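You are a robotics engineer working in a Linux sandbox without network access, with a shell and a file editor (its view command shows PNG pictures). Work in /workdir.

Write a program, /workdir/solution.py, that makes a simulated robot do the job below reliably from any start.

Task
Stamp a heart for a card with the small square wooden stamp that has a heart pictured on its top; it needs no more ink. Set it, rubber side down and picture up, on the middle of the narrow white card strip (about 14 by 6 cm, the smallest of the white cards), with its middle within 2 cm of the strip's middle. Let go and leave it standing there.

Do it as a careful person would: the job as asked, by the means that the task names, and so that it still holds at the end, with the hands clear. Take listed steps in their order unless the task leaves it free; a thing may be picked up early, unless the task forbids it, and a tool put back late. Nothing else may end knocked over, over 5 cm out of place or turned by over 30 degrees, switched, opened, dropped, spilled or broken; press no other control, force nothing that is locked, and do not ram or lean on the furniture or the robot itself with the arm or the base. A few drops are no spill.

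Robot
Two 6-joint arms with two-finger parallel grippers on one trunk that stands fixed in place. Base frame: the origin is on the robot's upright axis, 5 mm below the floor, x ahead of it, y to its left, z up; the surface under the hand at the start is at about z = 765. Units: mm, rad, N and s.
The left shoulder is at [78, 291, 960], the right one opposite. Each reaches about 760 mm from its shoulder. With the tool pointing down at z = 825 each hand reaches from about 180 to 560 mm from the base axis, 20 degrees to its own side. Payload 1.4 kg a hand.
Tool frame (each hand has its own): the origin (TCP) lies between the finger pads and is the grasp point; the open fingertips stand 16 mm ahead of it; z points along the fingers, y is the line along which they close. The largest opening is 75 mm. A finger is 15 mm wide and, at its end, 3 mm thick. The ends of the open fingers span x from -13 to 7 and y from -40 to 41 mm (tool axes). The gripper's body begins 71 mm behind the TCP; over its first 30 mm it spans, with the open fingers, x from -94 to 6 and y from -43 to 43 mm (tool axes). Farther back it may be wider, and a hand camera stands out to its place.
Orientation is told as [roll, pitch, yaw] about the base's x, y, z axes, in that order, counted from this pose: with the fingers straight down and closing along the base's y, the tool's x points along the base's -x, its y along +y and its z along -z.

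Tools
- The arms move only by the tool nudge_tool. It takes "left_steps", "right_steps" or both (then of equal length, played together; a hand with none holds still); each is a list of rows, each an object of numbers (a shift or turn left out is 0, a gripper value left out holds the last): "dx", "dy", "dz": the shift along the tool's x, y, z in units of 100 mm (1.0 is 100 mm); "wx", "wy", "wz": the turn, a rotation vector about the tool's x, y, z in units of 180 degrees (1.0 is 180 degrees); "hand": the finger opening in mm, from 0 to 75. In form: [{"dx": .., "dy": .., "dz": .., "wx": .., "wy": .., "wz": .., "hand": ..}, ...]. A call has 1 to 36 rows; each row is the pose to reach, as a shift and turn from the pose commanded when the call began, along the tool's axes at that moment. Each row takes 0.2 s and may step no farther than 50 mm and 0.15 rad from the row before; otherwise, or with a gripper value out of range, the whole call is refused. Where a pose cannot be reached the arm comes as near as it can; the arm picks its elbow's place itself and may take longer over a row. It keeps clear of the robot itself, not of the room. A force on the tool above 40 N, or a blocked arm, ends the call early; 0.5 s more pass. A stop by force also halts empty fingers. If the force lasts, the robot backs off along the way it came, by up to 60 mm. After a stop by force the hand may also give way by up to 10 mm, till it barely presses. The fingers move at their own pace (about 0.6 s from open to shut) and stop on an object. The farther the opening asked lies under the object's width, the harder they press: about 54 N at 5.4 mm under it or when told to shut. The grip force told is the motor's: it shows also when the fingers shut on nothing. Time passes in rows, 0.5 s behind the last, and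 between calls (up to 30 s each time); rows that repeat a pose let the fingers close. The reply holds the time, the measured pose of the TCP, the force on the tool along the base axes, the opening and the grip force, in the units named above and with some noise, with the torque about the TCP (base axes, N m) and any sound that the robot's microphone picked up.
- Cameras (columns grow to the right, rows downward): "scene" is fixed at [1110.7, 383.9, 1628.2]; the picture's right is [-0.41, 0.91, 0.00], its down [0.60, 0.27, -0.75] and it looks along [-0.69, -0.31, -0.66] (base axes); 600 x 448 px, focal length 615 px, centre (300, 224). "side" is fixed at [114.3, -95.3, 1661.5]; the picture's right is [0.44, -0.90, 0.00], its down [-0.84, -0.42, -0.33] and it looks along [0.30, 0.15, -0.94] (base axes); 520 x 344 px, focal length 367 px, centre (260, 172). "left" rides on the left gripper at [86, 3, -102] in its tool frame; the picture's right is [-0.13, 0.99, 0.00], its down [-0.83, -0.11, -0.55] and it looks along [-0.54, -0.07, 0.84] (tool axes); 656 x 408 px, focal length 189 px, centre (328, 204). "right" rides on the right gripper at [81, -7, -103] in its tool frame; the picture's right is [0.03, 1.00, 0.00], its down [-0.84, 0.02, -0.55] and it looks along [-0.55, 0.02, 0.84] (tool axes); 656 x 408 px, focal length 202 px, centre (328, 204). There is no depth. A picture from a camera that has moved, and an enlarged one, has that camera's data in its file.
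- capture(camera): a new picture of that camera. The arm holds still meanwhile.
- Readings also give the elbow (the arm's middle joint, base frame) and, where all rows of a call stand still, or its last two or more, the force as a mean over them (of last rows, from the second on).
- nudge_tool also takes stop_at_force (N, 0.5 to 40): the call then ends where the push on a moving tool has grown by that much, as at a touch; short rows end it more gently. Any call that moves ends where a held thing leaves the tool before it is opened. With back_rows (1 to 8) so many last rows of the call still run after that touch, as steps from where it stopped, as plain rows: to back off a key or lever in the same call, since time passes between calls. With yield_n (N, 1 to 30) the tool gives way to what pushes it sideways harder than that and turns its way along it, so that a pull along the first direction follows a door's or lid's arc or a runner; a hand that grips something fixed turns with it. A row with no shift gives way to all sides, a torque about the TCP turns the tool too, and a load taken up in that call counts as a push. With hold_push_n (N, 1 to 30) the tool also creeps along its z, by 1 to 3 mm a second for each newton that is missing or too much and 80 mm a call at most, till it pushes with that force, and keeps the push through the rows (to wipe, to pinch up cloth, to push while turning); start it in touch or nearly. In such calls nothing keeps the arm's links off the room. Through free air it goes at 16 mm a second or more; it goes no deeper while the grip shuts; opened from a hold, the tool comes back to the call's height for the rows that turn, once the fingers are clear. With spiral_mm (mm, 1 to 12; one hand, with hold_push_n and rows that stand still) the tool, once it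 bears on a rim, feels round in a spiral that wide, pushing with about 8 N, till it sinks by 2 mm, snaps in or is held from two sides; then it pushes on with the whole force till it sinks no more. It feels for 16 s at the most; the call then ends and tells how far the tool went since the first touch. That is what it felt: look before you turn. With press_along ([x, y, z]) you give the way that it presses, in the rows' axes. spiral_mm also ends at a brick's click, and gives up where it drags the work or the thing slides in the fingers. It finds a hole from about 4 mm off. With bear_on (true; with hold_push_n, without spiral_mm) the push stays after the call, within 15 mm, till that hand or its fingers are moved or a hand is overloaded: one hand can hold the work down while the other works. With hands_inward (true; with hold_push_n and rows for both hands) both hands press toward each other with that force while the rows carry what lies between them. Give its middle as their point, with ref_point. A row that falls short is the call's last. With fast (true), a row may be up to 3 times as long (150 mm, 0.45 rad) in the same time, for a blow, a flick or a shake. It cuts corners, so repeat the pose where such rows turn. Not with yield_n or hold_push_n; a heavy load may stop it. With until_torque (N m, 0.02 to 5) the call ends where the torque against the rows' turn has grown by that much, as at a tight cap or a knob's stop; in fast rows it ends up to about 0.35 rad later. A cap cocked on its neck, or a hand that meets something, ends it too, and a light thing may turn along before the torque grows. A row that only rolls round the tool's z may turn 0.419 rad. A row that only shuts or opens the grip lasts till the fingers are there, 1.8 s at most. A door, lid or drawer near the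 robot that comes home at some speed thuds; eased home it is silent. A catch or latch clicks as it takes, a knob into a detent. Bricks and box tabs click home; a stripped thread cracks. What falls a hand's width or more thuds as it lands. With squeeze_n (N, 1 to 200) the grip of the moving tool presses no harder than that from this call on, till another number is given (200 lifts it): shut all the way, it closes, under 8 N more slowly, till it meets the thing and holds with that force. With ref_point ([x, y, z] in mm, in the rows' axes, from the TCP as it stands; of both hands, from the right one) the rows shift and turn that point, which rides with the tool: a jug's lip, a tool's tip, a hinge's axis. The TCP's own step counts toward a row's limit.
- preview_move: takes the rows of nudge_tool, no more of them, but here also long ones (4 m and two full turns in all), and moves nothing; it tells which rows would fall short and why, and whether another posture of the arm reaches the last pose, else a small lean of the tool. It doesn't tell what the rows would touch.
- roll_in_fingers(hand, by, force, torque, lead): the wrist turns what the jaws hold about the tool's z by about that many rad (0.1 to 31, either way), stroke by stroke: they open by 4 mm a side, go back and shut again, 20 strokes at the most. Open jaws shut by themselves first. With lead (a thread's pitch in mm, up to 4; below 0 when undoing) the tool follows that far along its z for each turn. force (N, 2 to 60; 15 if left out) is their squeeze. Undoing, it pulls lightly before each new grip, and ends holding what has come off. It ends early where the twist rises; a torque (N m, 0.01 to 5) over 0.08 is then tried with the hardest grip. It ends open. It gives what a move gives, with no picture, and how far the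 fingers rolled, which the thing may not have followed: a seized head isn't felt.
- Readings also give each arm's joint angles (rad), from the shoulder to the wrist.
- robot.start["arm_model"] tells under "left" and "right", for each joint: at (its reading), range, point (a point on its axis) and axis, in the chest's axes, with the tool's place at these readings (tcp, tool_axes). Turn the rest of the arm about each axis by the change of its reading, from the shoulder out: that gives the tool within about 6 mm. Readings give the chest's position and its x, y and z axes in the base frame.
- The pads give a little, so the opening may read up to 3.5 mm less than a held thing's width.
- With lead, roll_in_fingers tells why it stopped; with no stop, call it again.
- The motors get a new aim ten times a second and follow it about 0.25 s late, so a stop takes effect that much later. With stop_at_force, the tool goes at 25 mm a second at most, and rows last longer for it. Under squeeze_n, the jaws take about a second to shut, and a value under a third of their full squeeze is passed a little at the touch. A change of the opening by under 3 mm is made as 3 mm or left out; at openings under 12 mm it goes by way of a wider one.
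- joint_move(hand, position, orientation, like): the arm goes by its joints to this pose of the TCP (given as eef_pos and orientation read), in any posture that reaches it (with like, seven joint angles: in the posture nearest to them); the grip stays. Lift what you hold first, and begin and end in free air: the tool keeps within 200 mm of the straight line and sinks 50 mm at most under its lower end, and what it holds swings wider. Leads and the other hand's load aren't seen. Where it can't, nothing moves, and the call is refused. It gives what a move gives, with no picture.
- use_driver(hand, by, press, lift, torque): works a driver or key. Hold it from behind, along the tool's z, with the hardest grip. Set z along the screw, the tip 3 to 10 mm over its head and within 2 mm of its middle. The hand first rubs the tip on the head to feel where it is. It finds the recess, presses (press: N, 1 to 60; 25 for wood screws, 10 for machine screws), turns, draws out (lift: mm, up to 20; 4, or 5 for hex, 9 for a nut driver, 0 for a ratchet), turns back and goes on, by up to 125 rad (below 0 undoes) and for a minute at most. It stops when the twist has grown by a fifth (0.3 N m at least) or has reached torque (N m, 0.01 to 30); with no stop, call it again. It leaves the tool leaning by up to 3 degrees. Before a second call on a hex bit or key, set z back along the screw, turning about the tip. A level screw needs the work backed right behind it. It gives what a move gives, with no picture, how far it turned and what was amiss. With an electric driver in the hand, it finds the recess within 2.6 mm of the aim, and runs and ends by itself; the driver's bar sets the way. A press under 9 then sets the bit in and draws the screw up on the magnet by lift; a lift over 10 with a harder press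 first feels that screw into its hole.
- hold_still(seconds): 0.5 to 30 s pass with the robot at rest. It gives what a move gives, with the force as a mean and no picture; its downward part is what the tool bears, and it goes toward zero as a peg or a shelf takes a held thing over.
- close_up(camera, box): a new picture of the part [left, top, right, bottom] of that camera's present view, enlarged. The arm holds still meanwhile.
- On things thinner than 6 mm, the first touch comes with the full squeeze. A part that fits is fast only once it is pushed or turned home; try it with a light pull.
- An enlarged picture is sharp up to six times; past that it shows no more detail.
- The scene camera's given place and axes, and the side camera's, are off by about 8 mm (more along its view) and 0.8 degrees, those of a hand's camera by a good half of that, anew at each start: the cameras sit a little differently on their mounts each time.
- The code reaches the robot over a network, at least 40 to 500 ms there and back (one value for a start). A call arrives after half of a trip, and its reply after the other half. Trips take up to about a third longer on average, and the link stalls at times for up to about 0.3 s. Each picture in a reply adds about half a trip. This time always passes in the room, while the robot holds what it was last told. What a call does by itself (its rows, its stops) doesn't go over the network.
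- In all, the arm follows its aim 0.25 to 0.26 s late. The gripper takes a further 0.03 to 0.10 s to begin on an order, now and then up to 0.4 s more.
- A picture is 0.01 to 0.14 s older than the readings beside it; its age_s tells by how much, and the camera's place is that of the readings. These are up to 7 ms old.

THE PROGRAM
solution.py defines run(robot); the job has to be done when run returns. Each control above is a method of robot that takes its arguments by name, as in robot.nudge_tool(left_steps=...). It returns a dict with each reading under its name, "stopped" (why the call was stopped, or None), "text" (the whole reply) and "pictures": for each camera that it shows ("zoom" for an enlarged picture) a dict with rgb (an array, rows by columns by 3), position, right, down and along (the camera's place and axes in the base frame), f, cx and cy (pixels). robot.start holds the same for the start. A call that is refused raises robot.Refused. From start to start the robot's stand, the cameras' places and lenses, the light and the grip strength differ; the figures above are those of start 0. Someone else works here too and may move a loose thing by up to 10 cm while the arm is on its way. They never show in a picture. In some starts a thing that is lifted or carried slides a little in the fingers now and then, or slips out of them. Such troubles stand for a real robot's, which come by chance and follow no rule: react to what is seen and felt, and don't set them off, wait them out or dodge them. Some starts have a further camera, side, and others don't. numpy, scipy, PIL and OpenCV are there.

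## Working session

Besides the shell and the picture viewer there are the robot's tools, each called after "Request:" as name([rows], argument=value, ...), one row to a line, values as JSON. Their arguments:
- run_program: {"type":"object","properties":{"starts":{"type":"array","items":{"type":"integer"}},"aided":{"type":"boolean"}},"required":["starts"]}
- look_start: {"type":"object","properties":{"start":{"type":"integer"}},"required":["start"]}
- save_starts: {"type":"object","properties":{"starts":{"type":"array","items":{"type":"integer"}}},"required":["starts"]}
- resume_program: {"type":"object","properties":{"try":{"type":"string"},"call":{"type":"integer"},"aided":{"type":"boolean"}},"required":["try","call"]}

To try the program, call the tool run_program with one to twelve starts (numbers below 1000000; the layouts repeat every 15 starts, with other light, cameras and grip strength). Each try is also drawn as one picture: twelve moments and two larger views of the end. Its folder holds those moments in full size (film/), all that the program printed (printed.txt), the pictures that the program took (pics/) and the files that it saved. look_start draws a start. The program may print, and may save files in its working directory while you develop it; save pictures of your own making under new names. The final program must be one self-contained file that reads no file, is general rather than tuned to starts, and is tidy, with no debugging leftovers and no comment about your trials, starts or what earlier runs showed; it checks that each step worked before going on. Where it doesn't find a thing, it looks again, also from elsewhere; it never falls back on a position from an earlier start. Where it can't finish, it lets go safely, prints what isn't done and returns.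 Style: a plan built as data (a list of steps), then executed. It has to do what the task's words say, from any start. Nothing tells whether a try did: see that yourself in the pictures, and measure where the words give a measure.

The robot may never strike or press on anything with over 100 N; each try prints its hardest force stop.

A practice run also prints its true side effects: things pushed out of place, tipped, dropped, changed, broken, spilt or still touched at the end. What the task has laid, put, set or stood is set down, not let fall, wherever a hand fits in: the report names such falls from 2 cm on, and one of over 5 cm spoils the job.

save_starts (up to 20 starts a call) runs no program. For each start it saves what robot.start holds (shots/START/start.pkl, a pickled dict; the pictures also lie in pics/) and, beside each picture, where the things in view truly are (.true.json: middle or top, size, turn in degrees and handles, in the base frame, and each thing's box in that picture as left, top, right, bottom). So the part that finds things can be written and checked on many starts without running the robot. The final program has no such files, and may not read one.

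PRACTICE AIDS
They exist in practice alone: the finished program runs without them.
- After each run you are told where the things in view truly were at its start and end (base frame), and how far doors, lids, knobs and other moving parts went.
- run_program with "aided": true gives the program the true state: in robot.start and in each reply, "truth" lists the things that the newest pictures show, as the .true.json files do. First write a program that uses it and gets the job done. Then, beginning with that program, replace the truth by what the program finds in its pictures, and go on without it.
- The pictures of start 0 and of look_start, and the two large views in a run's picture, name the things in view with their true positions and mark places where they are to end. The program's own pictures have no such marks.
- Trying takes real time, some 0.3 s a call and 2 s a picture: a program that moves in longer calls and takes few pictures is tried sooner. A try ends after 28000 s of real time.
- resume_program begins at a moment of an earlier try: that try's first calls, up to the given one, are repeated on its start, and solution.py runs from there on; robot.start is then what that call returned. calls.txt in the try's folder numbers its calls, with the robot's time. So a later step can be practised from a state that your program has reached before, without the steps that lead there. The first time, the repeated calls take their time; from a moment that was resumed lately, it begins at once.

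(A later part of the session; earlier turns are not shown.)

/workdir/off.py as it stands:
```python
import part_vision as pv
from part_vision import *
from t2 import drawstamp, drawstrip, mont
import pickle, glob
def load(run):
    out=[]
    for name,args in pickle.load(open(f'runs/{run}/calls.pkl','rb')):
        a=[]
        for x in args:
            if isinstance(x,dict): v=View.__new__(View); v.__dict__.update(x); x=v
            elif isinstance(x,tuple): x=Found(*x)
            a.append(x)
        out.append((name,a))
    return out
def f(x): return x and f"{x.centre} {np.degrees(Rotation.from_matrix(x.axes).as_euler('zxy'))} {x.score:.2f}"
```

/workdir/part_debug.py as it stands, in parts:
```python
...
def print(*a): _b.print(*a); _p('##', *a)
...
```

Request:
run_program(starts=[101,102,103,104,105,106,107,108,109,110], aided=true)

```text
start 101: the program ran to its end; ended at 65 s after 52 calls; force stops 0; side effects: none; picture: runs/007_start101/film.png
truly, at the start (base frame, mm): wooden heart stamp middle [328.0, -60.0, 792.0], turned -96.0 degrees; white card strip middle [610.0, 29.0, 767.0], its own corners [[590.0, 102.0, 768.0], [573.0, -37.0, 768.0], [630.0, -44.0, 768.0], [647.0, 95.0, 768.0]], 100% lying open; black ink pad middle [328.0, -60.0, 771.0], turned -96.0 degrees; long acrylic block middle [468.0, -373.0, 774.0], turned -121.0 degrees; poppy field cling stamp middle [467.0, -373.0, 764.0], turned 59.0 degrees; grid paper middle [594.0, 33.0, 766.0], its own corners [[476.0, 261.0, 766.0], [433.0, -168.0, 766.0], [711.0, -196.0, 766.0], [754.0, 234.0, 766.0]], 100% lying open; dragonfly cling stamp middle [619.0, 181.0, 769.0], turned -85.0 degrees; folded white card base middle [614.0, 55.0, 766.0], its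 own corners [[570.0, 130.0, 767.0], [556.0, -9.0, 767.0], [556.0, -9.0, 766.0], [570.0, 130.0, 766.0]], 52% lying open; black ink pad lid middle [646.0, -339.0, 769.0], turned -104.0 degrees; black cutting mat middle [655.0, 22.0, 764.0], turned -96.0 degrees; poppy stamp case lid middle [676.0, 228.0, 779.0], turned to -0.0 degrees (shut 0.0, open 184.0); poppy stamp case middle [676.0, 231.0, 772.0], turned -85.0 degrees; stamp scrub pad middle [442.0, -554.0, 770.0], turned -96.0 degrees
truly, at the end (base frame, mm): wooden heart stamp middle [609.0, 33.0, 779.0], turned -25.0 degrees; white card strip middle [610.0, 29.0, 767.0], its own corners [[590.0, 101.0, 768.0], [574.0, -37.0, 768.0], [631.0, -44.0, 768.0], [647.0, 95.0, 768.0]], 100% lying open; grid paper middle [594.0, 32.0, 766.0], its own corners [[476.0, 261.0, 766.0], [435.0, -169.0, 766.0], [713.0, -196.0, 766.0], [754.0, 234.0, 766.0]], 100% lying open; folded white card base middle [615.0, 55.0, 766.0], its own corners [[571.0, 130.0, 767.0], [557.0, -9.0, 767.0], [557.0, -9.0, 766.0], [571.0, 130.0, 766.0]], 52% lying open; black cutting mat middle [655.0, 22.0, 764.0], turned -96.0 degrees; dragonfly cling stamp middle [619.0, 181.0, 769.0], turned -85.0 degrees; poppy stamp case lid middle [676.0, 228.0, 779.0], turned to -0.0 degrees (shut 0.0, open 184.0); poppy stamp case middle [676.0, 231.0, 772.0], turned -85.0 degrees; black ink pad middle [327.0, -59.0, 771.0], turned -96.0 degrees; long acrylic block middle [468.0, -373.0, 774.0], turned -121.0 degrees; poppy field cling stamp middle [467.0, -373.0, 764.0], turned 59.0 degrees; stamp cleaner spray trigger middle [387.0, -668.0, 943.0], turned to -0.0 degrees (shut 0.0, open 20.0); stamp scrub pad middle [442.0, -554.0, 770.0], turned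 -96.0 degrees; plywood gift tag middle [712.0, 389.0, 764.0], turned -5.0 degrees; stamp cleaner spray middle [412.0, -686.0, 875.0], turned -36.0 degrees; wooden star stamp middle [955.0, 39.0, 774.0], turned -121.0 degrees
truly, parts that move: poppy stamp case lid turns from 0 (shut) to 184 (open) degrees: -0 at the start, -0 to -0 on the way, -0 at the end; stamp cleaner spray trigger turns from 0 (shut) to 20 (open) degrees: -0 at the start, -0 to -0 on the way, -0 at the end
The stamp stands 4.2 mm from the middle of the strip.

start 102: the program did not end by itself; ended at 45 s after 33 calls; force stops 0; side effects: wood heart is still touched; picture: runs/007_start102/film.png
truly, at the start (base frame, mm): wooden heart stamp middle [315.0, -68.0, 790.0], turned -93.0 degrees; white card strip middle [593.0, 32.0, 765.0], its own corners [[570.0, 104.0, 766.0], [559.0, -35.0, 765.0], [616.0, -40.0, 766.0], [627.0, 100.0, 766.0]], 100% lying open; black ink pad middle [315.0, -68.0, 769.0], turned -93.0 degrees; grid paper middle [577.0, 35.0, 763.0], its own corners [[449.0, 259.0, 763.0], [425.0, -172.0, 763.0], [704.0, -188.0, 763.0], [728.0, 243.0, 763.0]], 100% lying open; folded white card base middle [597.0, 59.0, 764.0], its own corners [[549.0, 132.0, 765.0], [541.0, -8.0, 765.0], [541.0, -8.0, 764.0], [549.0, 132.0, 764.0]], 52% lying open; long acrylic block middle [458.0, -356.0, 772.0], turned -143.0 degrees; poppy field cling stamp middle [457.0, -356.0, 762.0], turned 37.0 degrees; poppy stamp case lid middle [651.0, 234.0, 777.0], turned to -0.0 degrees (shut 0.0, open 184.0); poppy stamp case middle [650.0, 237.0, 770.0], turned -82.0 degrees; black cutting mat middle [639.0, 28.0, 762.0], turned -93.0 degrees
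truly, at the end (base frame, mm): wooden heart stamp middle [589.0, 22.0, 812.0], turned -6.0 degrees; white card strip middle [593.0, 32.0, 765.0], its own corners [[570.0, 104.0, 766.0], [559.0, -35.0, 765.0], [616.0, -40.0, 766.0], [627.0, 100.0, 766.0]], 100% lying open; grid paper middle [577.0, 35.0, 763.0], its own corners [[449.0, 259.0, 763.0], [425.0, -172.0, 763.0], [704.0, -188.0, 763.0], [728.0, 243.0, 763.0]], 100% lying open; folded white card base middle [597.0, 59.0, 764.0], its own corners [[549.0, 132.0, 765.0], [541.0, -8.0, 765.0], [541.0, -8.0, 764.0], [549.0, 132.0, 764.0]], 52% lying open; black cutting mat middle [639.0, 28.0, 762.0], turned -93.0 degrees; dragonfly cling stamp middle [595.0, 185.0, 767.0], turned -82.0 degrees; poppy stamp case lid middle [651.0, 234.0, 777.0], turned to -0.0 degrees (shut 0.0, open 184.0); poppy stamp case middle [650.0, 237.0, 770.0], turned -82.0 degrees; long acrylic block middle [458.0, -356.0, 772.0], turned -143.0 degrees; poppy field cling stamp middle [457.0, -356.0, 762.0], turned 37.0 degrees; black ink pad middle [314.0, -68.0, 769.0], turned -93.0 degrees; wooden fern stamp middle [930.0, -36.0, 772.0], turned -30.0 degrees; stamp cleaner spray trigger middle [401.0, -674.0, 941.0], turned to -0.0 degrees (shut 0.0, open 20.0); wooden star stamp middle [938.0, 51.0, 772.0], turned -130.0 degrees; stamp scrub pad middle [465.0, -563.0, 768.0], turned -94.0 degrees; square acrylic block middle [914.0, -140.0, 768.0], turned -80.0 degrees
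truly, parts that move: poppy stamp case lid turns from 0 (shut) to 184 (open) degrees: -0 at the start, -0 to -0 on the way, -0 at the end; stamp cleaner spray trigger turns from 0 (shut) to 20 (open) degrees: -0 at the start, -0 to -0 on the way, -0 at the end

start 103: the program ran to its end; ended at 80 s after 58 calls; force stops 0; side effects: none; picture: runs/007_start103/film.png
truly, at the start (base frame, mm): wooden heart stamp middle [355.0, -6.0, 798.0], turned -95.0 degrees; white card strip middle [636.0, 86.0, 774.0], its own corners [[615.0, 158.0, 775.0], [601.0, 19.0, 774.0], [657.0, 13.0, 775.0], [672.0, 152.0, 775.0]], 100% lying open; black ink pad middle [355.0, -6.0, 778.0], turned -95.0 degrees; long acrylic block middle [496.0, -304.0, 781.0], turned -89.0 degrees; poppy field cling stamp middle [496.0, -304.0, 771.0], turned 91.0 degrees; grid paper middle [620.0, 90.0, 772.0], its own corners [[500.0, 317.0, 772.0], [463.0, -113.0, 772.0], [741.0, -138.0, 772.0], [778.0, 293.0, 772.0]], 100% lying open; folded white card base middle [641.0, 112.0, 773.0], its own corners [[596.0, 186.0, 774.0], [583.0, 47.0, 774.0], [583.0, 47.0, 773.0], [596.0, 186.0, 773.0]], 52% lying open; dragonfly cling stamp middle [643.0, 239.0, 776.0], turned -84.0 degrees
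truly, at the end (base frame, mm): wooden heart stamp middle [639.0, 86.0, 785.0], turned -95.0 degrees; white card strip middle [637.0, 86.0, 774.0], its own corners [[615.0, 158.0, 775.0], [601.0, 19.0, 774.0], [658.0, 14.0, 775.0], [672.0, 152.0, 775.0]], 100% lying open; grid paper middle [620.0, 90.0, 772.0], its own corners [[500.0, 317.0, 772.0], [463.0, -113.0, 772.0], [741.0, -138.0, 772.0], [778.0, 293.0, 772.0]], 100% lying open; folded white card base middle [641.0, 112.0, 773.0], its own corners [[596.0, 186.0, 774.0], [583.0, 47.0, 774.0], [583.0, 47.0, 773.0], [596.0, 186.0, 773.0]], 52% lying open; black cutting mat middle [682.0, 80.0, 771.0], turned -95.0 degrees; dragonfly cling stamp middle [643.0, 239.0, 776.0], turned -84.0 degrees; poppy stamp case lid middle [700.0, 286.0, 786.0], turned to -0.0 degrees (shut 0.0, open 184.0); poppy stamp case middle [700.0, 289.0, 779.0], turned -84.0 degrees; black ink pad middle [355.0, -6.0, 778.0], turned -95.0 degrees; stamp cleaner spray trigger middle [423.0, -614.0, 949.0], turned to -0.0 degrees (shut 0.0, open 20.0); long acrylic block middle [496.0, -304.0, 781.0], turned -89.0 degrees; poppy field cling stamp middle [496.0, -304.0, 771.0], turned 91.0 degrees; stamp scrub pad middle [481.0, -487.0, 777.0], turned -75.0 degrees; stamp cleaner spray middle [448.0, -631.0, 881.0], turned -35.0 degrees; plywood gift tag middle [730.0, 454.0, 771.0], turned -1.0 degrees; sponge middle [621.0, -401.0, 785.0]
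truly, parts that move: stamp cleaner spray trigger turns from 0 (shut) to 20 (open) degrees: -0 at the start, -0 to -0 on the way, -0 at the end; poppy stamp case lid turns from 0 (shut) to 184 (open) degrees: -0 at the start, -0 to -0 on the way, -0 at the end
The stamp stands 7.8 mm from the middle of the strip.

start 104: the program ran to its end; ended at 78 s after 54 calls; force stops 0; side effects: none; picture: runs/007_start104/film.png
truly, at the start (base frame, mm): wooden heart stamp middle [353.0, -6.0, 798.0], turned -95.0 degrees; white card strip middle [634.0, 84.0, 774.0], its own corners [[614.0, 157.0, 774.0], [598.0, 18.0, 774.0], [655.0, 12.0, 774.0], [671.0, 150.0, 775.0]], 100% lying open; black ink pad middle [353.0, -6.0, 778.0], turned -95.0 degrees; long acrylic block middle [481.0, -298.0, 781.0], turned -141.0 degrees; poppy field cling stamp middle [481.0, -298.0, 771.0], turned 39.0 degrees; grid paper middle [618.0, 88.0, 772.0], its own corners [[499.0, 316.0, 772.0], [459.0, -114.0, 772.0], [737.0, -140.0, 772.0], [778.0, 290.0, 772.0]], 100% lying open; folded white card base middle [639.0, 111.0, 773.0], its own corners [[594.0, 185.0, 774.0], [581.0, 46.0, 774.0], [581.0, 46.0, 772.0], [594.0, 185.0, 772.0]], 52% lying open; black cutting mat middle [680.0, 78.0, 770.0], turned -95.0 degrees
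truly, at the end (base frame, mm): wooden heart stamp middle [634.0, 83.0, 785.0], turned -96.0 degrees; white card strip middle [635.0, 83.0, 774.0], its own corners [[618.0, 156.0, 775.0], [596.0, 19.0, 774.0], [652.0, 9.0, 774.0], [674.0, 147.0, 775.0]], 100% lying open; grid paper middle [618.0, 88.0, 772.0], its own corners [[499.0, 316.0, 772.0], [459.0, -114.0, 772.0], [738.0, -140.0, 772.0], [778.0, 290.0, 772.0]], 100% lying open; folded white card base middle [639.0, 110.0, 773.0], its own corners [[595.0, 185.0, 774.0], [581.0, 46.0, 774.0], [581.0, 46.0, 772.0], [595.0, 185.0, 772.0]], 52% lying open; black cutting mat middle [680.0, 78.0, 770.0], turned -95.0 degrees; dragonfly cling stamp middle [642.0, 237.0, 776.0], turned -84.0 degrees; poppy stamp case lid middle [700.0, 283.0, 786.0], turned to -0.0 degrees (shut 0.0, open 184.0); poppy stamp case middle [699.0, 287.0, 779.0], turned -84.0 degrees; black ink pad middle [352.0, -4.0, 778.0], turned -95.0 degrees; stamp cleaner spray trigger middle [415.0, -614.0, 949.0], turned to -0.0 degrees (shut 0.0, open 20.0); long acrylic block middle [481.0, -298.0, 781.0], turned -141.0 degrees; poppy field cling stamp middle [481.0, -298.0, 771.0], turned 39.0 degrees; stamp scrub pad middle [470.0, -488.0, 776.0], turned -52.0 degrees; stamp cleaner spray middle [440.0, -631.0, 881.0], turned -35.0 degrees; plywood gift tag middle [730.0, 449.0, 771.0], turned 16.0 degrees; black ink pad lid middle [683.0, -295.0, 775.0], turned -114.0 degrees
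truly, parts that move: poppy stamp case lid turns from 0 (shut) to 184 (open) degrees: -0 at the start, -0 to -0 on the way, -0 at the end; stamp cleaner spray trigger turns from 0 (shut) to 20 (open) degrees: -0 at the start, -0 to -0 on the way, -0 at the end
The stamp stands 4.2 mm from the middle of the strip.

start 105: the program ran to its end; ended at 149 s after 112 calls; force stops 0; side effects: none; picture: runs/007_start105/film.png
truly, at the start (base frame, mm): wooden heart stamp middle [316.0, -21.0, 794.0], turned -96.0 degrees; white card strip middle [599.0, 63.0, 770.0], its own corners [[580.0, 136.0, 770.0], [561.0, -2.0, 770.0], [618.0, -10.0, 770.0], [637.0, 128.0, 771.0]], 100% lying open; black ink pad middle [316.0, -21.0, 774.0], turned -96.0 degrees; long acrylic block middle [441.0, -330.0, 776.0], turned -101.0 degrees; poppy field cling stamp middle [440.0, -330.0, 767.0], turned 79.0 degrees; grid paper middle [583.0, 67.0, 768.0], its own corners [[469.0, 298.0, 768.0], [420.0, -131.0, 768.0], [697.0, -163.0, 768.0], [747.0, 266.0, 768.0]], 100% lying open; folded white card base middle [604.0, 89.0, 769.0], its own corners [[562.0, 165.0, 770.0], [545.0, 26.0, 770.0], [545.0, 26.0, 768.0], [561.0, 165.0, 768.0]], 52% lying open; poppy stamp case lid middle [669.0, 261.0, 782.0], turned to -0.0 degrees (shut 0.0, open 184.0); poppy stamp case middle [668.0, 264.0, 775.0], turned -86.0 degrees; black cutting mat middle [645.0, 56.0, 766.0], turned -97.0 degrees; black ink pad lid middle [635.0, -304.0, 771.0], turned -98.0 degrees
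truly, at the end (base frame, mm): wooden heart stamp middle [601.0, 66.0, 781.0], turned -13.0 degrees; white card strip middle [599.0, 62.0, 770.0], its own corners [[579.0, 135.0, 771.0], [562.0, -3.0, 770.0], [618.0, -11.0, 770.0], [636.0, 128.0, 771.0]], 100% lying open; grid paper middle [583.0, 67.0, 768.0], its own corners [[469.0, 298.0, 768.0], [418.0, -131.0, 768.0], [696.0, -164.0, 768.0], [747.0, 265.0, 768.0]], 100% lying open; folded white card base middle [604.0, 89.0, 769.0], its own corners [[561.0, 165.0, 770.0], [545.0, 26.0, 770.0], [545.0, 26.0, 768.0], [561.0, 165.0, 768.0]], 52% lying open; black cutting mat middle [645.0, 56.0, 766.0], turned -97.0 degrees; dragonfly cling stamp middle [610.0, 215.0, 772.0], turned -86.0 degrees; poppy stamp case lid middle [669.0, 261.0, 782.0], turned to -0.0 degrees (shut 0.0, open 184.0); poppy stamp case middle [668.0, 264.0, 775.0], turned -86.0 degrees; black ink pad middle [290.0, -6.0, 774.0], turned -95.0 degrees; long acrylic block middle [441.0, -330.0, 776.0], turned -101.0 degrees; poppy field cling stamp middle [440.0, -330.0, 767.0], turned 79.0 degrees; stamp cleaner spray trigger middle [366.0, -630.0, 945.0], turned to -0.0 degrees (shut 0.0, open 20.0); stamp scrub pad middle [432.0, -523.0, 772.0], turned -54.0 degrees; stamp cleaner spray middle [390.0, -648.0, 877.0], turned -36.0 degrees; plywood gift tag middle [724.0, 426.0, 767.0], turned -3.0 degrees; sponge middle [624.0, -465.0, 781.0]
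truly, parts that move: poppy stamp case lid turns from 0 (shut) to 184 (open) degrees: -0 at the start, -0 to -0 on the way, -0 at the end; stamp cleaner spray trigger turns from 0 (shut) to 20 (open) degrees: -0 at the start, -0 to -0 on the way, -0 at the end
Could not carry it over the strip: the move was stopped: stopped in row 7 (left hand): the held thing left the tool; the commanded pose is now the measured one
Could not reach for the stamp: the fingers did not get around the stamp
The stamp stands 5.4 mm from the middle of the strip.

start 106: the program did not end by itself; ended at 36 s after 25 calls; force stops 0; side effects: none; picture: runs/007_start106/film.png
truly, at the start (base frame, mm): wooden heart stamp middle [299.0, 50.0, 798.0], turned -84.0 degrees; white card strip middle [558.0, 194.0, 774.0], its own corners [[524.0, 261.0, 774.0], [535.0, 122.0, 774.0], [592.0, 126.0, 774.0], [580.0, 266.0, 775.0]], 100% lying open; black ink pad middle [299.0, 50.0, 778.0], turned -84.0 degrees; long acrylic block middle [503.0, -227.0, 781.0], turned -134.0 degrees; dragonfly cling stamp middle [536.0, 345.0, 776.0], turned -73.0 degrees; poppy field cling stamp middle [502.0, -227.0, 771.0], turned 46.0 degrees; grid paper middle [541.0, 194.0, 772.0], its own corners [[380.0, 394.0, 772.0], [425.0, -35.0, 772.0], [703.0, -6.0, 772.0], [658.0, 423.0, 772.0]], 100% lying open; folded white card base middle [557.0, 220.0, 773.0], its own corners [[499.0, 285.0, 774.0], [513.0, 146.0, 774.0], [513.0, 146.0, 772.0], [499.0, 285.0, 772.0]], 52% lying open; poppy stamp case lid middle [583.0, 402.0, 786.0], turned to -0.0 degrees (shut 0.0, open 184.0); poppy stamp case middle [582.0, 405.0, 779.0], turned -73.0 degrees; black cutting mat middle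 [604.0, 196.0, 770.0], turned -84.0 degrees
truly, at the end (base frame, mm): wooden heart stamp middle [299.0, 50.0, 798.0], turned -84.0 degrees; white card strip middle [558.0, 194.0, 774.0], its own corners [[524.0, 261.0, 774.0], [535.0, 122.0, 774.0], [592.0, 126.0, 774.0], [580.0, 266.0, 775.0]], 100% lying open; black ink pad middle [299.0, 50.0, 778.0], turned -84.0 degrees; stamp cleaner spray trigger middle [481.0, -534.0, 949.0], turned to -0.0 degrees (shut 0.0, open 20.0); grid paper middle [541.0, 194.0, 772.0], its own corners [[380.0, 394.0, 772.0], [425.0, -35.0, 772.0], [703.0, -6.0, 772.0], [658.0, 423.0, 772.0]], 100% lying open; folded white card base middle [557.0, 220.0, 773.0], its own corners [[499.0, 285.0, 774.0], [513.0, 146.0, 774.0], [513.0, 146.0, 772.0], [499.0, 285.0, 772.0]], 52% lying open; poppy field cling stamp middle [502.0, -227.0, 771.0], turned 46.0 degrees; long acrylic block middle [503.0, -227.0, 781.0], turned -134.0 degrees; stamp scrub pad middle [524.0, -412.0, 776.0], turned -95.0 degrees; black cutting mat middle [604.0, 196.0, 770.0], turned -84.0 degrees; stamp cleaner spray middle [509.0, -546.0, 881.0], turned -24.0 degrees; dragonfly cling stamp middle [536.0, 345.0, 776.0], turned -73.0 degrees; black ink pad lid middle [685.0, -163.0, 775.0], turned -95.0 degrees; sponge middle [660.0, -300.0, 785.0]
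truly, parts that move: poppy stamp case lid turns from 0 (shut) to 184 (open) degrees: -0 at the start, -0 to -0 on the way, -0 at the end; stamp cleaner spray trigger turns from 0 (shut) to 20 (open) degrees: -0 at the start, -0 to -0 on the way, -0 at the end

start 107: the program ran to its end; ended at 67 s after 51 calls; force stops 0; side effects: none; picture: runs/007_start107/film.png
truly, at the start (base frame, mm): wooden heart stamp middle [326.0, -61.0, 797.0], turned -91.0 degrees; white card strip middle [600.0, 50.0, 772.0], its own corners [[574.0, 121.0, 773.0], [569.0, -19.0, 773.0], [626.0, -21.0, 773.0], [631.0, 118.0, 773.0]], 100% lying open; black ink pad middle [326.0, -61.0, 776.0], turned -91.0 degrees; grid paper middle [584.0, 52.0, 771.0], its own corners [[448.0, 271.0, 771.0], [440.0, -161.0, 771.0], [719.0, -166.0, 771.0], [727.0, 266.0, 771.0]], 100% lying open; folded white card base middle [602.0, 76.0, 771.0], its own corners [[553.0, 147.0, 772.0], [550.0, 8.0, 772.0], [550.0, 8.0, 771.0], [553.0, 147.0, 771.0]], 52% lying open; long acrylic block middle [493.0, -361.0, 779.0], turned -56.0 degrees; dragonfly cling stamp middle [596.0, 203.0, 774.0], turned -80.0 degrees; poppy field cling stamp middle [493.0, -361.0, 769.0], turned 124.0 degrees; black cutting mat middle [646.0, 47.0, 769.0], turned -91.0 degrees; poppy stamp case lid middle [650.0, 254.0, 784.0], turned to -0.0 degrees (shut 0.0, open 184.0); poppy stamp case middle [649.0, 257.0, 777.0], turned -80.0 degrees
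truly, at the end (base frame, mm): wooden heart stamp middle [598.0, 57.0, 784.0], turned -23.0 degrees; white card strip middle [600.0, 50.0, 772.0], its own corners [[574.0, 121.0, 773.0], [569.0, -19.0, 773.0], [626.0, -21.0, 773.0], [632.0, 119.0, 773.0]], 100% lying open; grid paper middle [584.0, 52.0, 771.0], its own corners [[448.0, 271.0, 771.0], [440.0, -161.0, 771.0], [720.0, -166.0, 771.0], [727.0, 266.0, 771.0]], 100% lying open; folded white card base middle [603.0, 77.0, 771.0], its own corners [[553.0, 147.0, 772.0], [550.0, 8.0, 772.0], [550.0, 8.0, 771.0], [553.0, 147.0, 771.0]], 52% lying open; black cutting mat middle [646.0, 47.0, 769.0], turned -91.0 degrees; dragonfly cling stamp middle [596.0, 203.0, 774.0], turned -80.0 degrees; poppy stamp case lid middle [650.0, 254.0, 784.0], turned to -0.0 degrees (shut 0.0, open 184.0); poppy stamp case middle [649.0, 257.0, 777.0], turned -80.0 degrees; black ink pad middle [327.0, -61.0, 776.0], turned -91.0 degrees; long acrylic block middle [493.0, -361.0, 779.0], turned -56.0 degrees; poppy field cling stamp middle [493.0, -361.0, 769.0], turned 124.0 degrees; stamp cleaner spray trigger middle [435.0, -663.0, 948.0], turned to -0.0 degrees (shut 0.0, open 20.0); stamp scrub pad middle [479.0, -544.0, 775.0], turned -50.0 degrees; plywood gift tag middle [676.0, 418.0, 769.0], turned 3.0 degrees; stamp cleaner spray middle [461.0, -678.0, 880.0], turned -31.0 degrees; wooden star stamp middle [940.0, 84.0, 779.0], turned -131.0 degrees
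truly, parts that move: poppy stamp case lid turns from 0 (shut) to 184 (open) degrees: -0 at the start, -0 to -0 on the way, -0 at the end; plate of the stamping platform turns from 0 (shut) to 108 (open) degrees: -0.2 at the start, -0.2 to -0.2 on the way, -0.2 at the end; stamp cleaner spray trigger turns from 0 (shut) to 20 (open) degrees: -0 at the start, -0 to -0 on the way, -0 at the end
The stamp stands 6.0 mm from the middle of the strip.

start 108: the program ran to its end; ended at 130 s after 123 calls; force stops 0; side effects: none; picture: runs/007_start108/film.png
truly, at the start (base frame, mm): wooden heart stamp middle [319.0, -10.0, 780.0], turned -94.0 degrees; white card strip middle [599.0, 85.0, 756.0], its own corners [[577.0, 157.0, 756.0], [564.0, 18.0, 756.0], [621.0, 12.0, 756.0], [634.0, 151.0, 757.0]], 100% lying open; black ink pad middle [319.0, -10.0, 760.0], turned -94.0 degrees; grid paper middle [583.0, 88.0, 754.0], its own corners [[460.0, 314.0, 754.0], [427.0, -117.0, 754.0], [706.0, -138.0, 754.0], [739.0, 293.0, 754.0]], 100% lying open; long acrylic block middle [469.0, -316.0, 763.0], turned -30.0 degrees; folded white card base middle [603.0, 111.0, 755.0], its own corners [[557.0, 185.0, 756.0], [546.0, 45.0, 756.0], [546.0, 46.0, 754.0], [557.0, 185.0, 754.0]], 52% lying open; poppy field cling stamp middle [469.0, -316.0, 753.0], turned 150.0 degrees; poppy stamp case lid middle [661.0, 285.0, 768.0], turned to -0.0 degrees (shut 0.0, open 184.0); black cutting mat middle [645.0, 79.0, 752.0], turned -94.0 degrees; poppy stamp case middle [660.0, 288.0, 761.0], turned -83.0 degrees; black ink pad lid middle [650.0, -283.0, 757.0], turned -83.0 degrees
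truly, at the end (base frame, mm): wooden heart stamp middle [598.0, 86.0, 767.0], turned -4.0 degrees; white card strip middle [600.0, 84.0, 756.0], its own corners [[578.0, 157.0, 757.0], [564.0, 18.0, 756.0], [621.0, 12.0, 756.0], [635.0, 151.0, 757.0]], 100% lying open; grid paper middle [583.0, 88.0, 754.0], its own corners [[460.0, 313.0, 754.0], [428.0, -117.0, 754.0], [707.0, -138.0, 754.0], [739.0, 293.0, 754.0]], 100% lying open; folded white card base middle [603.0, 111.0, 755.0], its own corners [[558.0, 184.0, 756.0], [547.0, 45.0, 756.0], [547.0, 45.0, 754.0], [558.0, 184.0, 754.0]], 52% lying open; black cutting mat middle [645.0, 79.0, 752.0], turned -94.0 degrees; dragonfly cling stamp middle [604.0, 237.0, 758.0], turned -83.0 degrees; poppy stamp case lid middle [661.0, 285.0, 768.0], turned to -0.0 degrees (shut 0.0, open 184.0); poppy stamp case middle [660.0, 288.0, 761.0], turned -83.0 degrees; black ink pad middle [318.0, -11.0, 760.0], turned -95.0 degrees; stamp cleaner spray trigger middle [392.0, -617.0, 931.0], turned to -0.0 degrees (shut 0.0, open 20.0); long acrylic block middle [469.0, -316.0, 763.0], turned -30.0 degrees; poppy field cling stamp middle [469.0, -316.0, 753.0], turned 150.0 degrees; stamp scrub pad middle [445.0, -507.0, 758.0], turned -113.0 degrees; stamp cleaner spray middle [418.0, -634.0, 863.0], turned -34.0 degrees; sponge middle [591.0, -399.0, 767.0]; plywood gift tag middle [709.0, 452.0, 753.0], turned -1.0 degrees
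truly, parts that move: poppy stamp case lid turns from 0 (shut) to 184 (open) degrees: -0 at the start, -0 to -0 on the way, -0 at the end; stamp cleaner spray trigger turns from 0 (shut) to 20 (open) degrees: -0 at the start, -0 to -0 on the way, -0 at the end
Could not carry it over the strip: the strip is out of reach with this grip
The stamp stands 1.3 mm from the middle of the strip.

start 109: the simulator could not run this start; take another

start 110: the simulator could not run this start; take another
```

```bash
cd /workdir && for s in 102 106; do tail -5 runs/007_start$s/printed.txt; ls runs/007_start$s; tail -3 runs/007_start$s/out.txt | cut -c1-150; tail -2 runs/007_start$s/calls.txt | cut -c1-150; done; free -m; cat /sys/fs/cgroup/memory.max /sys/fs/cgroup/memory.events /sys/fs/cgroup/memory.peak 2>/dev/null; dmesg 2>/dev/null | tail -3; df -h /workdir | tail -1; du -sh runs
```

```text
calls.txt
film
film.png
out.txt
pics
printed.txt
solution.py
    20 levelling [0.5 1.2 0. ]
      dbg (0.77, 0.68)
    21 find_strip [602.   27.5 770.7] [85.  0.  0.] 0.79
32 43.4 s close_up
33 44.6 s close_up
calls.txt
film
film.png
out.txt
pics
printed.txt
solution.py
 c23 34.1 l d37.5 [305.2, 44.8, 818.2] F [0.5, 0.1, 1.7] 75.1   | [299.0, 50.0, 798.0] 0 787.0 [558.0, 194.0, 774.0]
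      dbg 0.94
    18 fit_block [300.9  39.7 796.9] [-84.1   0.3  -0.8] 0.94
24 34.5 s close_up
25 36.2 s nudge_tool
               total        used        free      shared  buff/cache   available
Mem:            3984         355        3428          13         423        3629
Swap:              0           0           0
/dev/vda        252G  4.2G   77G   6% /
2.7G	runs
```

```bash
cd /workdir && cat > lg.sh <<'E'
#!/bin/bash
# lg.sh run from-pattern to-pattern : compact log
sed -n "/$2/,/$3/p" runs/$1/out.txt | grep -v "levelling\|dbg [0-9(]*[0-9]\|every row" | sed 's/F \[[^]]*\]//; s/\.0\b//g; s/,//g; s/  */ /g; s/left hand would fall short: row 1 (row 1: the arm is//' | cut -c1-${4:-125}
E
chmod +x lg.sh; ./lg.sh 007_start105 "STEP grip" "STEP set" | head -90
```

```text
STEP grip and lift it
 c28 40.1 l d0 [314.2 -21.8 802.1] 32.8 | [313 -21 794] 0 783 [599 63 770]
 c29 41.5 l d12 [310.8 -18.4 803] 32.8 | [310 -17 795] 1 783 [599 63 770]
 c30 42.9 l d11.1 [311.3 -19.2 813.1] 32.8 | [310 -18 805] 1 793 [599 63 770]
STEP carry it over the strip
 c32 46.1 l d302.4 [432.9 11.1 822.5] 0 stopped in row 7 (left hand): the held thing left the tool; the commanded pose is now
## Could not carry it over the strip: the move was stopped: stopped in row 7 (left hand): the held thing left the tool; the c
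 c33 47.7 l d0 [432.9 11.1 822.5] 74.5 | [386 -16 776] 0 765 [599 63 770]
 c34 49.2 l d52.5 [431.2 12.5 867] 74.5 | [386 -16 776] 0 765 [599 63 770]
 c35 50.4 l d8 [430 13 873.7] 74.5 | [386 -16 776] 0 765 [599 63 770]
STEP find the strip
 22 white_places ([584. -4. 765.] [676. 112. 765.] [ 476. -104. 765.] [ 664. -348. 765.])
 23 white_places ([556. 84. 765.] [936. 48. 765.] [676. 240. 765.] [472. -64. 765.])
 c38 54.3 l d140.8 [529.2 95.6 944.4] 74.5 | [386 -16 776] 0 765 [599 63 770]
 25 white_places ([597.6 29.8 760.7] [669.6 245.8 760.7] [521.6 -98.2 760.7] [701.6 -86.2 760.7])
 27 find_strip [614.1 64.3 761.2] [82. 0. 0.] 1.09
 c41 61.6 l d53.4 [532.7 99.8 893] 74.5 | [386 -16 776] 0 765 [599 63 770]
 29 find_strip [611.8 65.3 767.9] [83. 0. 0.] 1.07
STEP sight the fingertips
STEP find the stamp
 c43 65.3 l d155.4 [400.2 41.4 929.8] 74.5 | [386 -16 776] 0 765 [599 63 770]
 31 heart_places ([389.9 -9.7 795.9] [635.9 -86.2 795.9] [290.9 20.3 795.9] [283.4 -20.2 795.9])
 32 find_heart [395.3 -16.8 770. ] [-79.7 0. 0. ] 0.97
 c46 68.4 l d57.1 [374.1 2.8 911.5] 74.5 | [386 -16 776] 0 765 [599 63 770]
 33 find_heart [395.1 -16.1 771.3] [-79.9 0. 0. ] 0.97
 34 fit_block [394.8 -15.6 772.8] [-79.9 0.8 1.1] 0.91
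STEP reach for the stamp
 c50 72.9 l d56.6 [391.8 -15.6 852.2] 74.5 | [386 -16 776] 0 765 [599 63 770]
 c51 74.6 l d26.5 [396.8 -13.5 835.6] 74.5 | [386 -16 776] 0 765 [599 63 770]
 35 fit_block [391.1 -19.6 772.9] [-79.2 0.3 -0.3] 0.98
 c53 77.5 l d41.6 [392 -14.6 794.8] 74.5 | [386 -16 776] 0 765 [599 63 770]
 36 fit_block [388.8 -20.9 773.6] [-79.2 -0. -0.1] 0.95
 c55 79.6 l d11.6 [390.9 -20.3 790.8] 74.5 | [386 -16 776] 0 765 [599 63 770]
 37 fit_block [388.7 -20.4 773.4] [-80. 0. 0.1] 0.94
 c57 82 l d8.8 [391.1 -21 790.3] 74.5 | [386 -16 776] 0 765 [599 63 770]
 38 fit_block [388.8 -20.2 773.1] [-79.6 0.1 -0.2] 0.93
 c59 84.1 l d9 [391.5 -21.7 790.1] 74.5 | [386 -16 776] 0 765 [599 63 770]
 39 fit_block [388.9 -19.9 773. ] [-79.7 0.2 -0.1] 0.92
 c61 86.2 l d9.5 [391.7 -22 789.6] 74.5 | [386 -16 776] 0 765 [599 63 770]
 40 fit_block [388.9 -19.4 772.6] [-79.4 0.4 -0.1] 0.92
 c63 88.4 l d10 [392 -22.1 788.8] 74.5 | [386 -16 776] 0 765 [599 63 770]
 41 fit_block [389.1 -19.4 772. ] [-79.4 0.2 -0.1] 0.93
## Could not reach for the stamp: the fingers did not get around the stamp
 c65 91.4 l d86.2 [370.1 2.4 826.7] 74.5 | [386 -16 776] 0 765 [599 63 770]
 c66 92.9 l d48.3 [370.8 2.5 874] 74.5 | [386 -16 776] 0 765 [599 63 770]
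STEP find the stamp
 c67 95.3 l d71.9 [370.5 1.4 956.8] 74.5 | [386 -16 776] 0 765 [599 63 770]
 43 heart_places ([392.1 -10.4 795.9] [ 578.1 -238.4 795.9] [ 390.6 -175.4 795.9] [ 428.1 -182.9 795.9])
 44 find_heart [396.9 -15.8 770.4] [-79.8 0. 0. ] 0.97
 c70 98.4 l d61.2 [375.1 1.9 899.2] 74.5 | [386 -16 776] 0 765 [599 63 770]
 45 find_heart [396.9 -14.4 772.3] [-79.5 0. 0. ] 0.97
 46 fit_block [397.1 -14.3 772.8] [-79.6 0.8 0.5] 0.88
STEP reach for the stamp
 c74 102.7 l d44.8 [393.9 -10 850.8] 74.5 | [386 -16 776] 0 765 [599 63 770]
 c75 104.3 l d24 [398.4 -12.9 837.6] 74.5 | [386 -16 776] 0 765 [599 63 770]
 47 fit_block [391.7 -20.3 772.9] [-79.6 -0. -0.6] 0.91
 c77 107 l d43.8 [393.2 -13.6 794.4] 74.5 | [386 -16 776] 0 765 [599 63 770]
 48 fit_block [388.8 -20.7 773.8] [-79.3 -0.3 -0.5] 0.93
 c79 109.2 l d11.7 [386.7 -17.9 783] 74.5 | [386 -16 776] 0 765 [599 63 770]
 49 fit_block [388.8 -20.7 774. ] [-79.4 -0.3 -0.3] 0.92
STEP grip and lift it
 c81 112.3 l d0 [386.5 -18.2 783.1] 32.4 | [384 -16 776] 0 765 [599 63 770]
 c82 114.7 l d33.4 [382 -14.8 804.6] 32 | [379 -15 785] 12 770 [599 63 770]
 c83 116.1 l d11.9 [382 -14.8 814.8] 32 | [379 -15 795] 11 780 [599 63 770]
STEP carry it over the strip
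 c85 119.8 l d237 [608.6 58.6 833.1] 32 | [602 54 816] 15 801 [599 63 770]
 51 find_strip [611.6 66.3 766.4] [83. 0. 0.] 0.77
 52 fit_block [615.2 57.2 812.1] [ -8. -1.6 -14.9] 0.98
 preview  stretched; short by 13 mm and 0.192 rad; no c
 preview  stretched; short by 6 mm and 0.244 rad; no cl
 preview  stretched; short by 7 mm and 0.227 rad; no cl
 c91 125.6 l d13.2 [603.7 67.3 823.6] 32 ['row 3 (row 3: the arm is stretched; short by 3 mm and 0.122 rad)'] | [604 65 801] 
 54 find_strip [602.9 64.3 770.9] [82. 0. 0.] 0.71
 55 fit_block [606.9 66.1 802.6] [-14.5 -2.2 -8.1] 0.96
 preview  stretched; short by 19 mm and 0.175 rad; no c
 preview  stretched; short by 9 mm and 0.227 rad; no cl
 preview  stretched; short by 9 mm and 0.227 rad; no cl
 c97 130.7 l d11 [602.5 67.2 823.4] 32 ["row 1 (row 1: the arm can't take that pose from this posture; short by 3 mm and 0.05
 57 find_strip [601.7 64.2 771.9] [83. 0. 0.] 0.71
 58 fit_block [605. 67.2 803.3] [-11.9 -0.1 -9. ] 0.95
STEP set it down
```

```bash
cd /workdir && ./lg.sh 007_start108 "STEP grip" "## Could" 150 | head -48;  ./lg.sh 007_start105 "STEP set" "STEP see"; cat > /tmp/a.py <<'E'
import sys,resource,time; sys.path.insert(0,'/workdir')
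from off import *
m=lambda: resource.getrusage(0).ru_maxrss//1024
print(m()); L=load('007_start101'); print(m())
for n,a in L:
    t=time.process_time(); getattr(pv,n)(*a); print(n,m(),round(time.process_time()-t,1),end='; ')
E
python3 /tmp/a.py
```

```text
STEP grip and lift it
 c29 27.5 l d0 [310.2 -23 795.4] 32.3 | [317 -10 780] 0 769 [599 85 756]
 c30 28.4 l d12 [307.4 -19.6 796.2] 32.3 | [313 -7 781] 1 769 [599 85 756]
 c31 29.4 l d11.2 [307.5 -19.4 807.1] 32.3 | [313 -6 792] 1 780 [599 85 756]
STEP carry it over the strip
 c33 33.2 l d311.5 [602.5 75.5 817.4] 31.9 | [597 79 791] 14 776 [599 85 756]
 22 find_strip [608.5 81.1 761.8] [87. 0. 0.] 0.60
 23 fit_block [606.3 75.3 796.6] [ -2.9 -1.1 -13.5] 0.97
 preview  stretched; short by 9 mm and 0.087 rad; no cl
 preview  stretched; short by 2 mm and 0.07 rad; no cle
 c39 37.5 l d9.5 [603.1 86.9 818.1] 31.9 | [584 98 788] 1 776 [599 85 756]
 25 find_strip [614.6 74.7 761.8] [86. 0. 0.] 0.87
 26 fit_block [601.6 87.1 797.4] [-19.5 -1.2 0.1] 0.92
 preview left hand would fall short: row 1 (row 1: the arm can't take that pose from this posture; short by 3
 preview left hand would fall short: row 1 (row 1: the arm can't take that pose from this posture; short by 1
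 preview left hand would fall short: row 1 (row 1: the arm can't take that pose from this posture; short by 1
 c45 41.4 l d12.6 [603.9 85.5 821.5] 31.9 ["row 1 (row 1: the arm can't take that pose from this posture; short by 12 mm and 0.035 rad)"] | [589 97 79
 28 find_strip [613.4 74.1 759.7] [86. 0. 0.] 0.87
 29 fit_block [602.7 85.7 800.6] [-19.5 -1.1 -0.2] 0.94
 preview left hand would fall short: row 1 (row 1: the arm can't take that pose from this posture; short by 3
 preview left hand would fall short: row 1 (row 1: the arm can't take that pose from this posture; short by 1
 preview left hand would fall short: row 1 (row 1: the arm can't take that pose from this posture; short by 1
 c51 45.6 l d10.3 [603.6 85.7 821] 31.9 ["row 1 (row 1: the arm can't take that pose from this posture; short by 10 mm and 0.035 rad)"] | [589 97 796]
 31 find_strip [613.9 74. 759.6] [86. 0. 0.] 0.87
 32 fit_block [602.5 85.9 800.2] [-19.6 -1. -0.6] 0.92
 preview left hand would fall short: row 1 (row 1: the arm can't take that pose from this posture; short by 3
 preview left hand would fall short: row 1 (row 1: the arm can't take that pose from this posture; short by 1
 preview left hand would fall short: row 1 (row 1: the arm can't take that pose from this posture; short by 1
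 c57 50 l d10.9 [603.3 85.4 820.8] 31.9 ["row 1 (row 1: the arm can't take that pose from this posture; short by 11 mm and 0.035 rad)"] | [589 97 796]
 34 find_strip [613.5 74. 759.6] [87. 0. 0.] 0.86
 35 fit_block [602.1 85.7 800. ] [-20.3 -1. -0.5] 0.92
 preview left hand would fall short: row 1 (row 1: the arm can't take that pose from this posture; short by 3
 preview left hand would fall short: row 1 (row 1: the arm can't take that pose from this posture; short by 1
 preview left hand would fall short: row 1 (row 1: the arm can't take that pose from this posture; short by 1
 c63 54.2 l d10.6 [603.7 83.8 822.2] 31.9 ["row 1 (row 1: the arm can't take that pose from this posture; short by 11 mm and 0.017 rad)"] | [589 97 79
 37 find_strip [613. 71.9 760.6] [86. 0. 0.] 0.85
 38 fit_block [602.5 84.1 801.4] [-20.4 -0.9 -0.4] 0.92
## Could not carry it over the strip: the strip is out of reach with this grip
STEP grip and lift it
 c98 101.5 l d0 [312.5 -27.8 797.3] 31.9 | [319 -14 780] 1 769 [599 85 756]
 c99 102.8 l d12 [309.3 -24.1 798] 31.9 | [315 -10 781] 2 769 [599 85 756]
 c100 103.9 l d11.3 [308.2 -22.9 807.9] 31.9 | [314 -9 791] 2 779 [599 85 756]
STEP carry it over the strip
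 c102 108.1 l d314.7 [605 74.7 816.4] 31.9 | [598 79 799] 0 788 [599 85 756]
 58 find_strip [608. 80.3 762.1] [87. 0. 0.] 0.89
 59 fit_block [607.4 74.4 805.5] [-3.9 -0.2 0.4] 0.97
 c106 111.6 l d8.9 [601.4 82.1 804] 31.9 | [593 86 786] 1 774 [599 85 756]
 61 find_strip [608.2 80.9 763.9] [88. 0. 0.] 0.70
STEP set it down
 c100 134.7 l d9.2 [600.9 68.5 807.4] 32 | [598 67 785] 7 771 [599 63 770]
 59 fit_block [604.3 67.5 785.6] [-14.5 -0.4 -6.3] 0.90
 dbg (floor [598.2 65.2 806.3])
 c102 137.1 l d2 [600.1 68.5 804.7] 32 | [597 67 782] 7 768 [599 63 770]
 c103 138.2 l d2 [600.7 68.6 803.8] 32 | [598 67 782] 7 768 [598 63 770]
 c104 139.7 l d2 [601.8 68.2 805.1] 32 | [599 67 783] 7 769 [598 62 770]
STEP let go and draw back
 c105 141.2 l d0 [603.6 66.5 811.9] 74.9 | [601 66 781] 0 770 [599 62 770]
 c106 142.5 l d63.1 [602.1 67.3 836.1] 74.9 ["row 2 (row 2: the arm can't take that pose from this posture; short by 9 mm and
 c107 143.6 l d38.9 [598.6 69.2 835.9] 74.9 ["row 1 (row 1: the arm can't take that pose from this posture; short by 10 mm an
 c108 144.8 l d39.1 [596.5 71.9 837.9] 74.9 ["row 1 (row 1: the arm can't take that pose from this posture; short by 9 mm and
 c109 145.9 l d37.1 [599.9 70.2 866.8] 74.9 ["row 1 (row 1: the arm can't take that pose from this posture; short by 10 mm an
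STEP see that it stands on the middle
94
125
levelling 313 0.4; levelling 313 0.3; white_places 313 0.0; white_places 313 0.0; levelling 313 0.2; white_places 313 0.0; levelling 313 0.3; find_strip 606 4.4; levelling 606 0.2; find_strip 606 0.8; find_fingertips 606 0.0; find_fingertips 606 0.0; levelling 606 0.2; heart_places 606 0.0; find_heart 606 0.2; find_heart 606 0.1; fit_block 606 0.3; fit_block 606 0.4; fit_block 606 0.4; fit_block 606 0.4; levelling 606 0.3; find_strip 606 0.9; fit_block 606 0.6; levelling 606 0.2; find_strip 606 0.8; fit_block 606 0.5; fit_block 606 0.5; fit_block 606 0.4; levelling 606 0.3; find_strip 606 0.9; 
```

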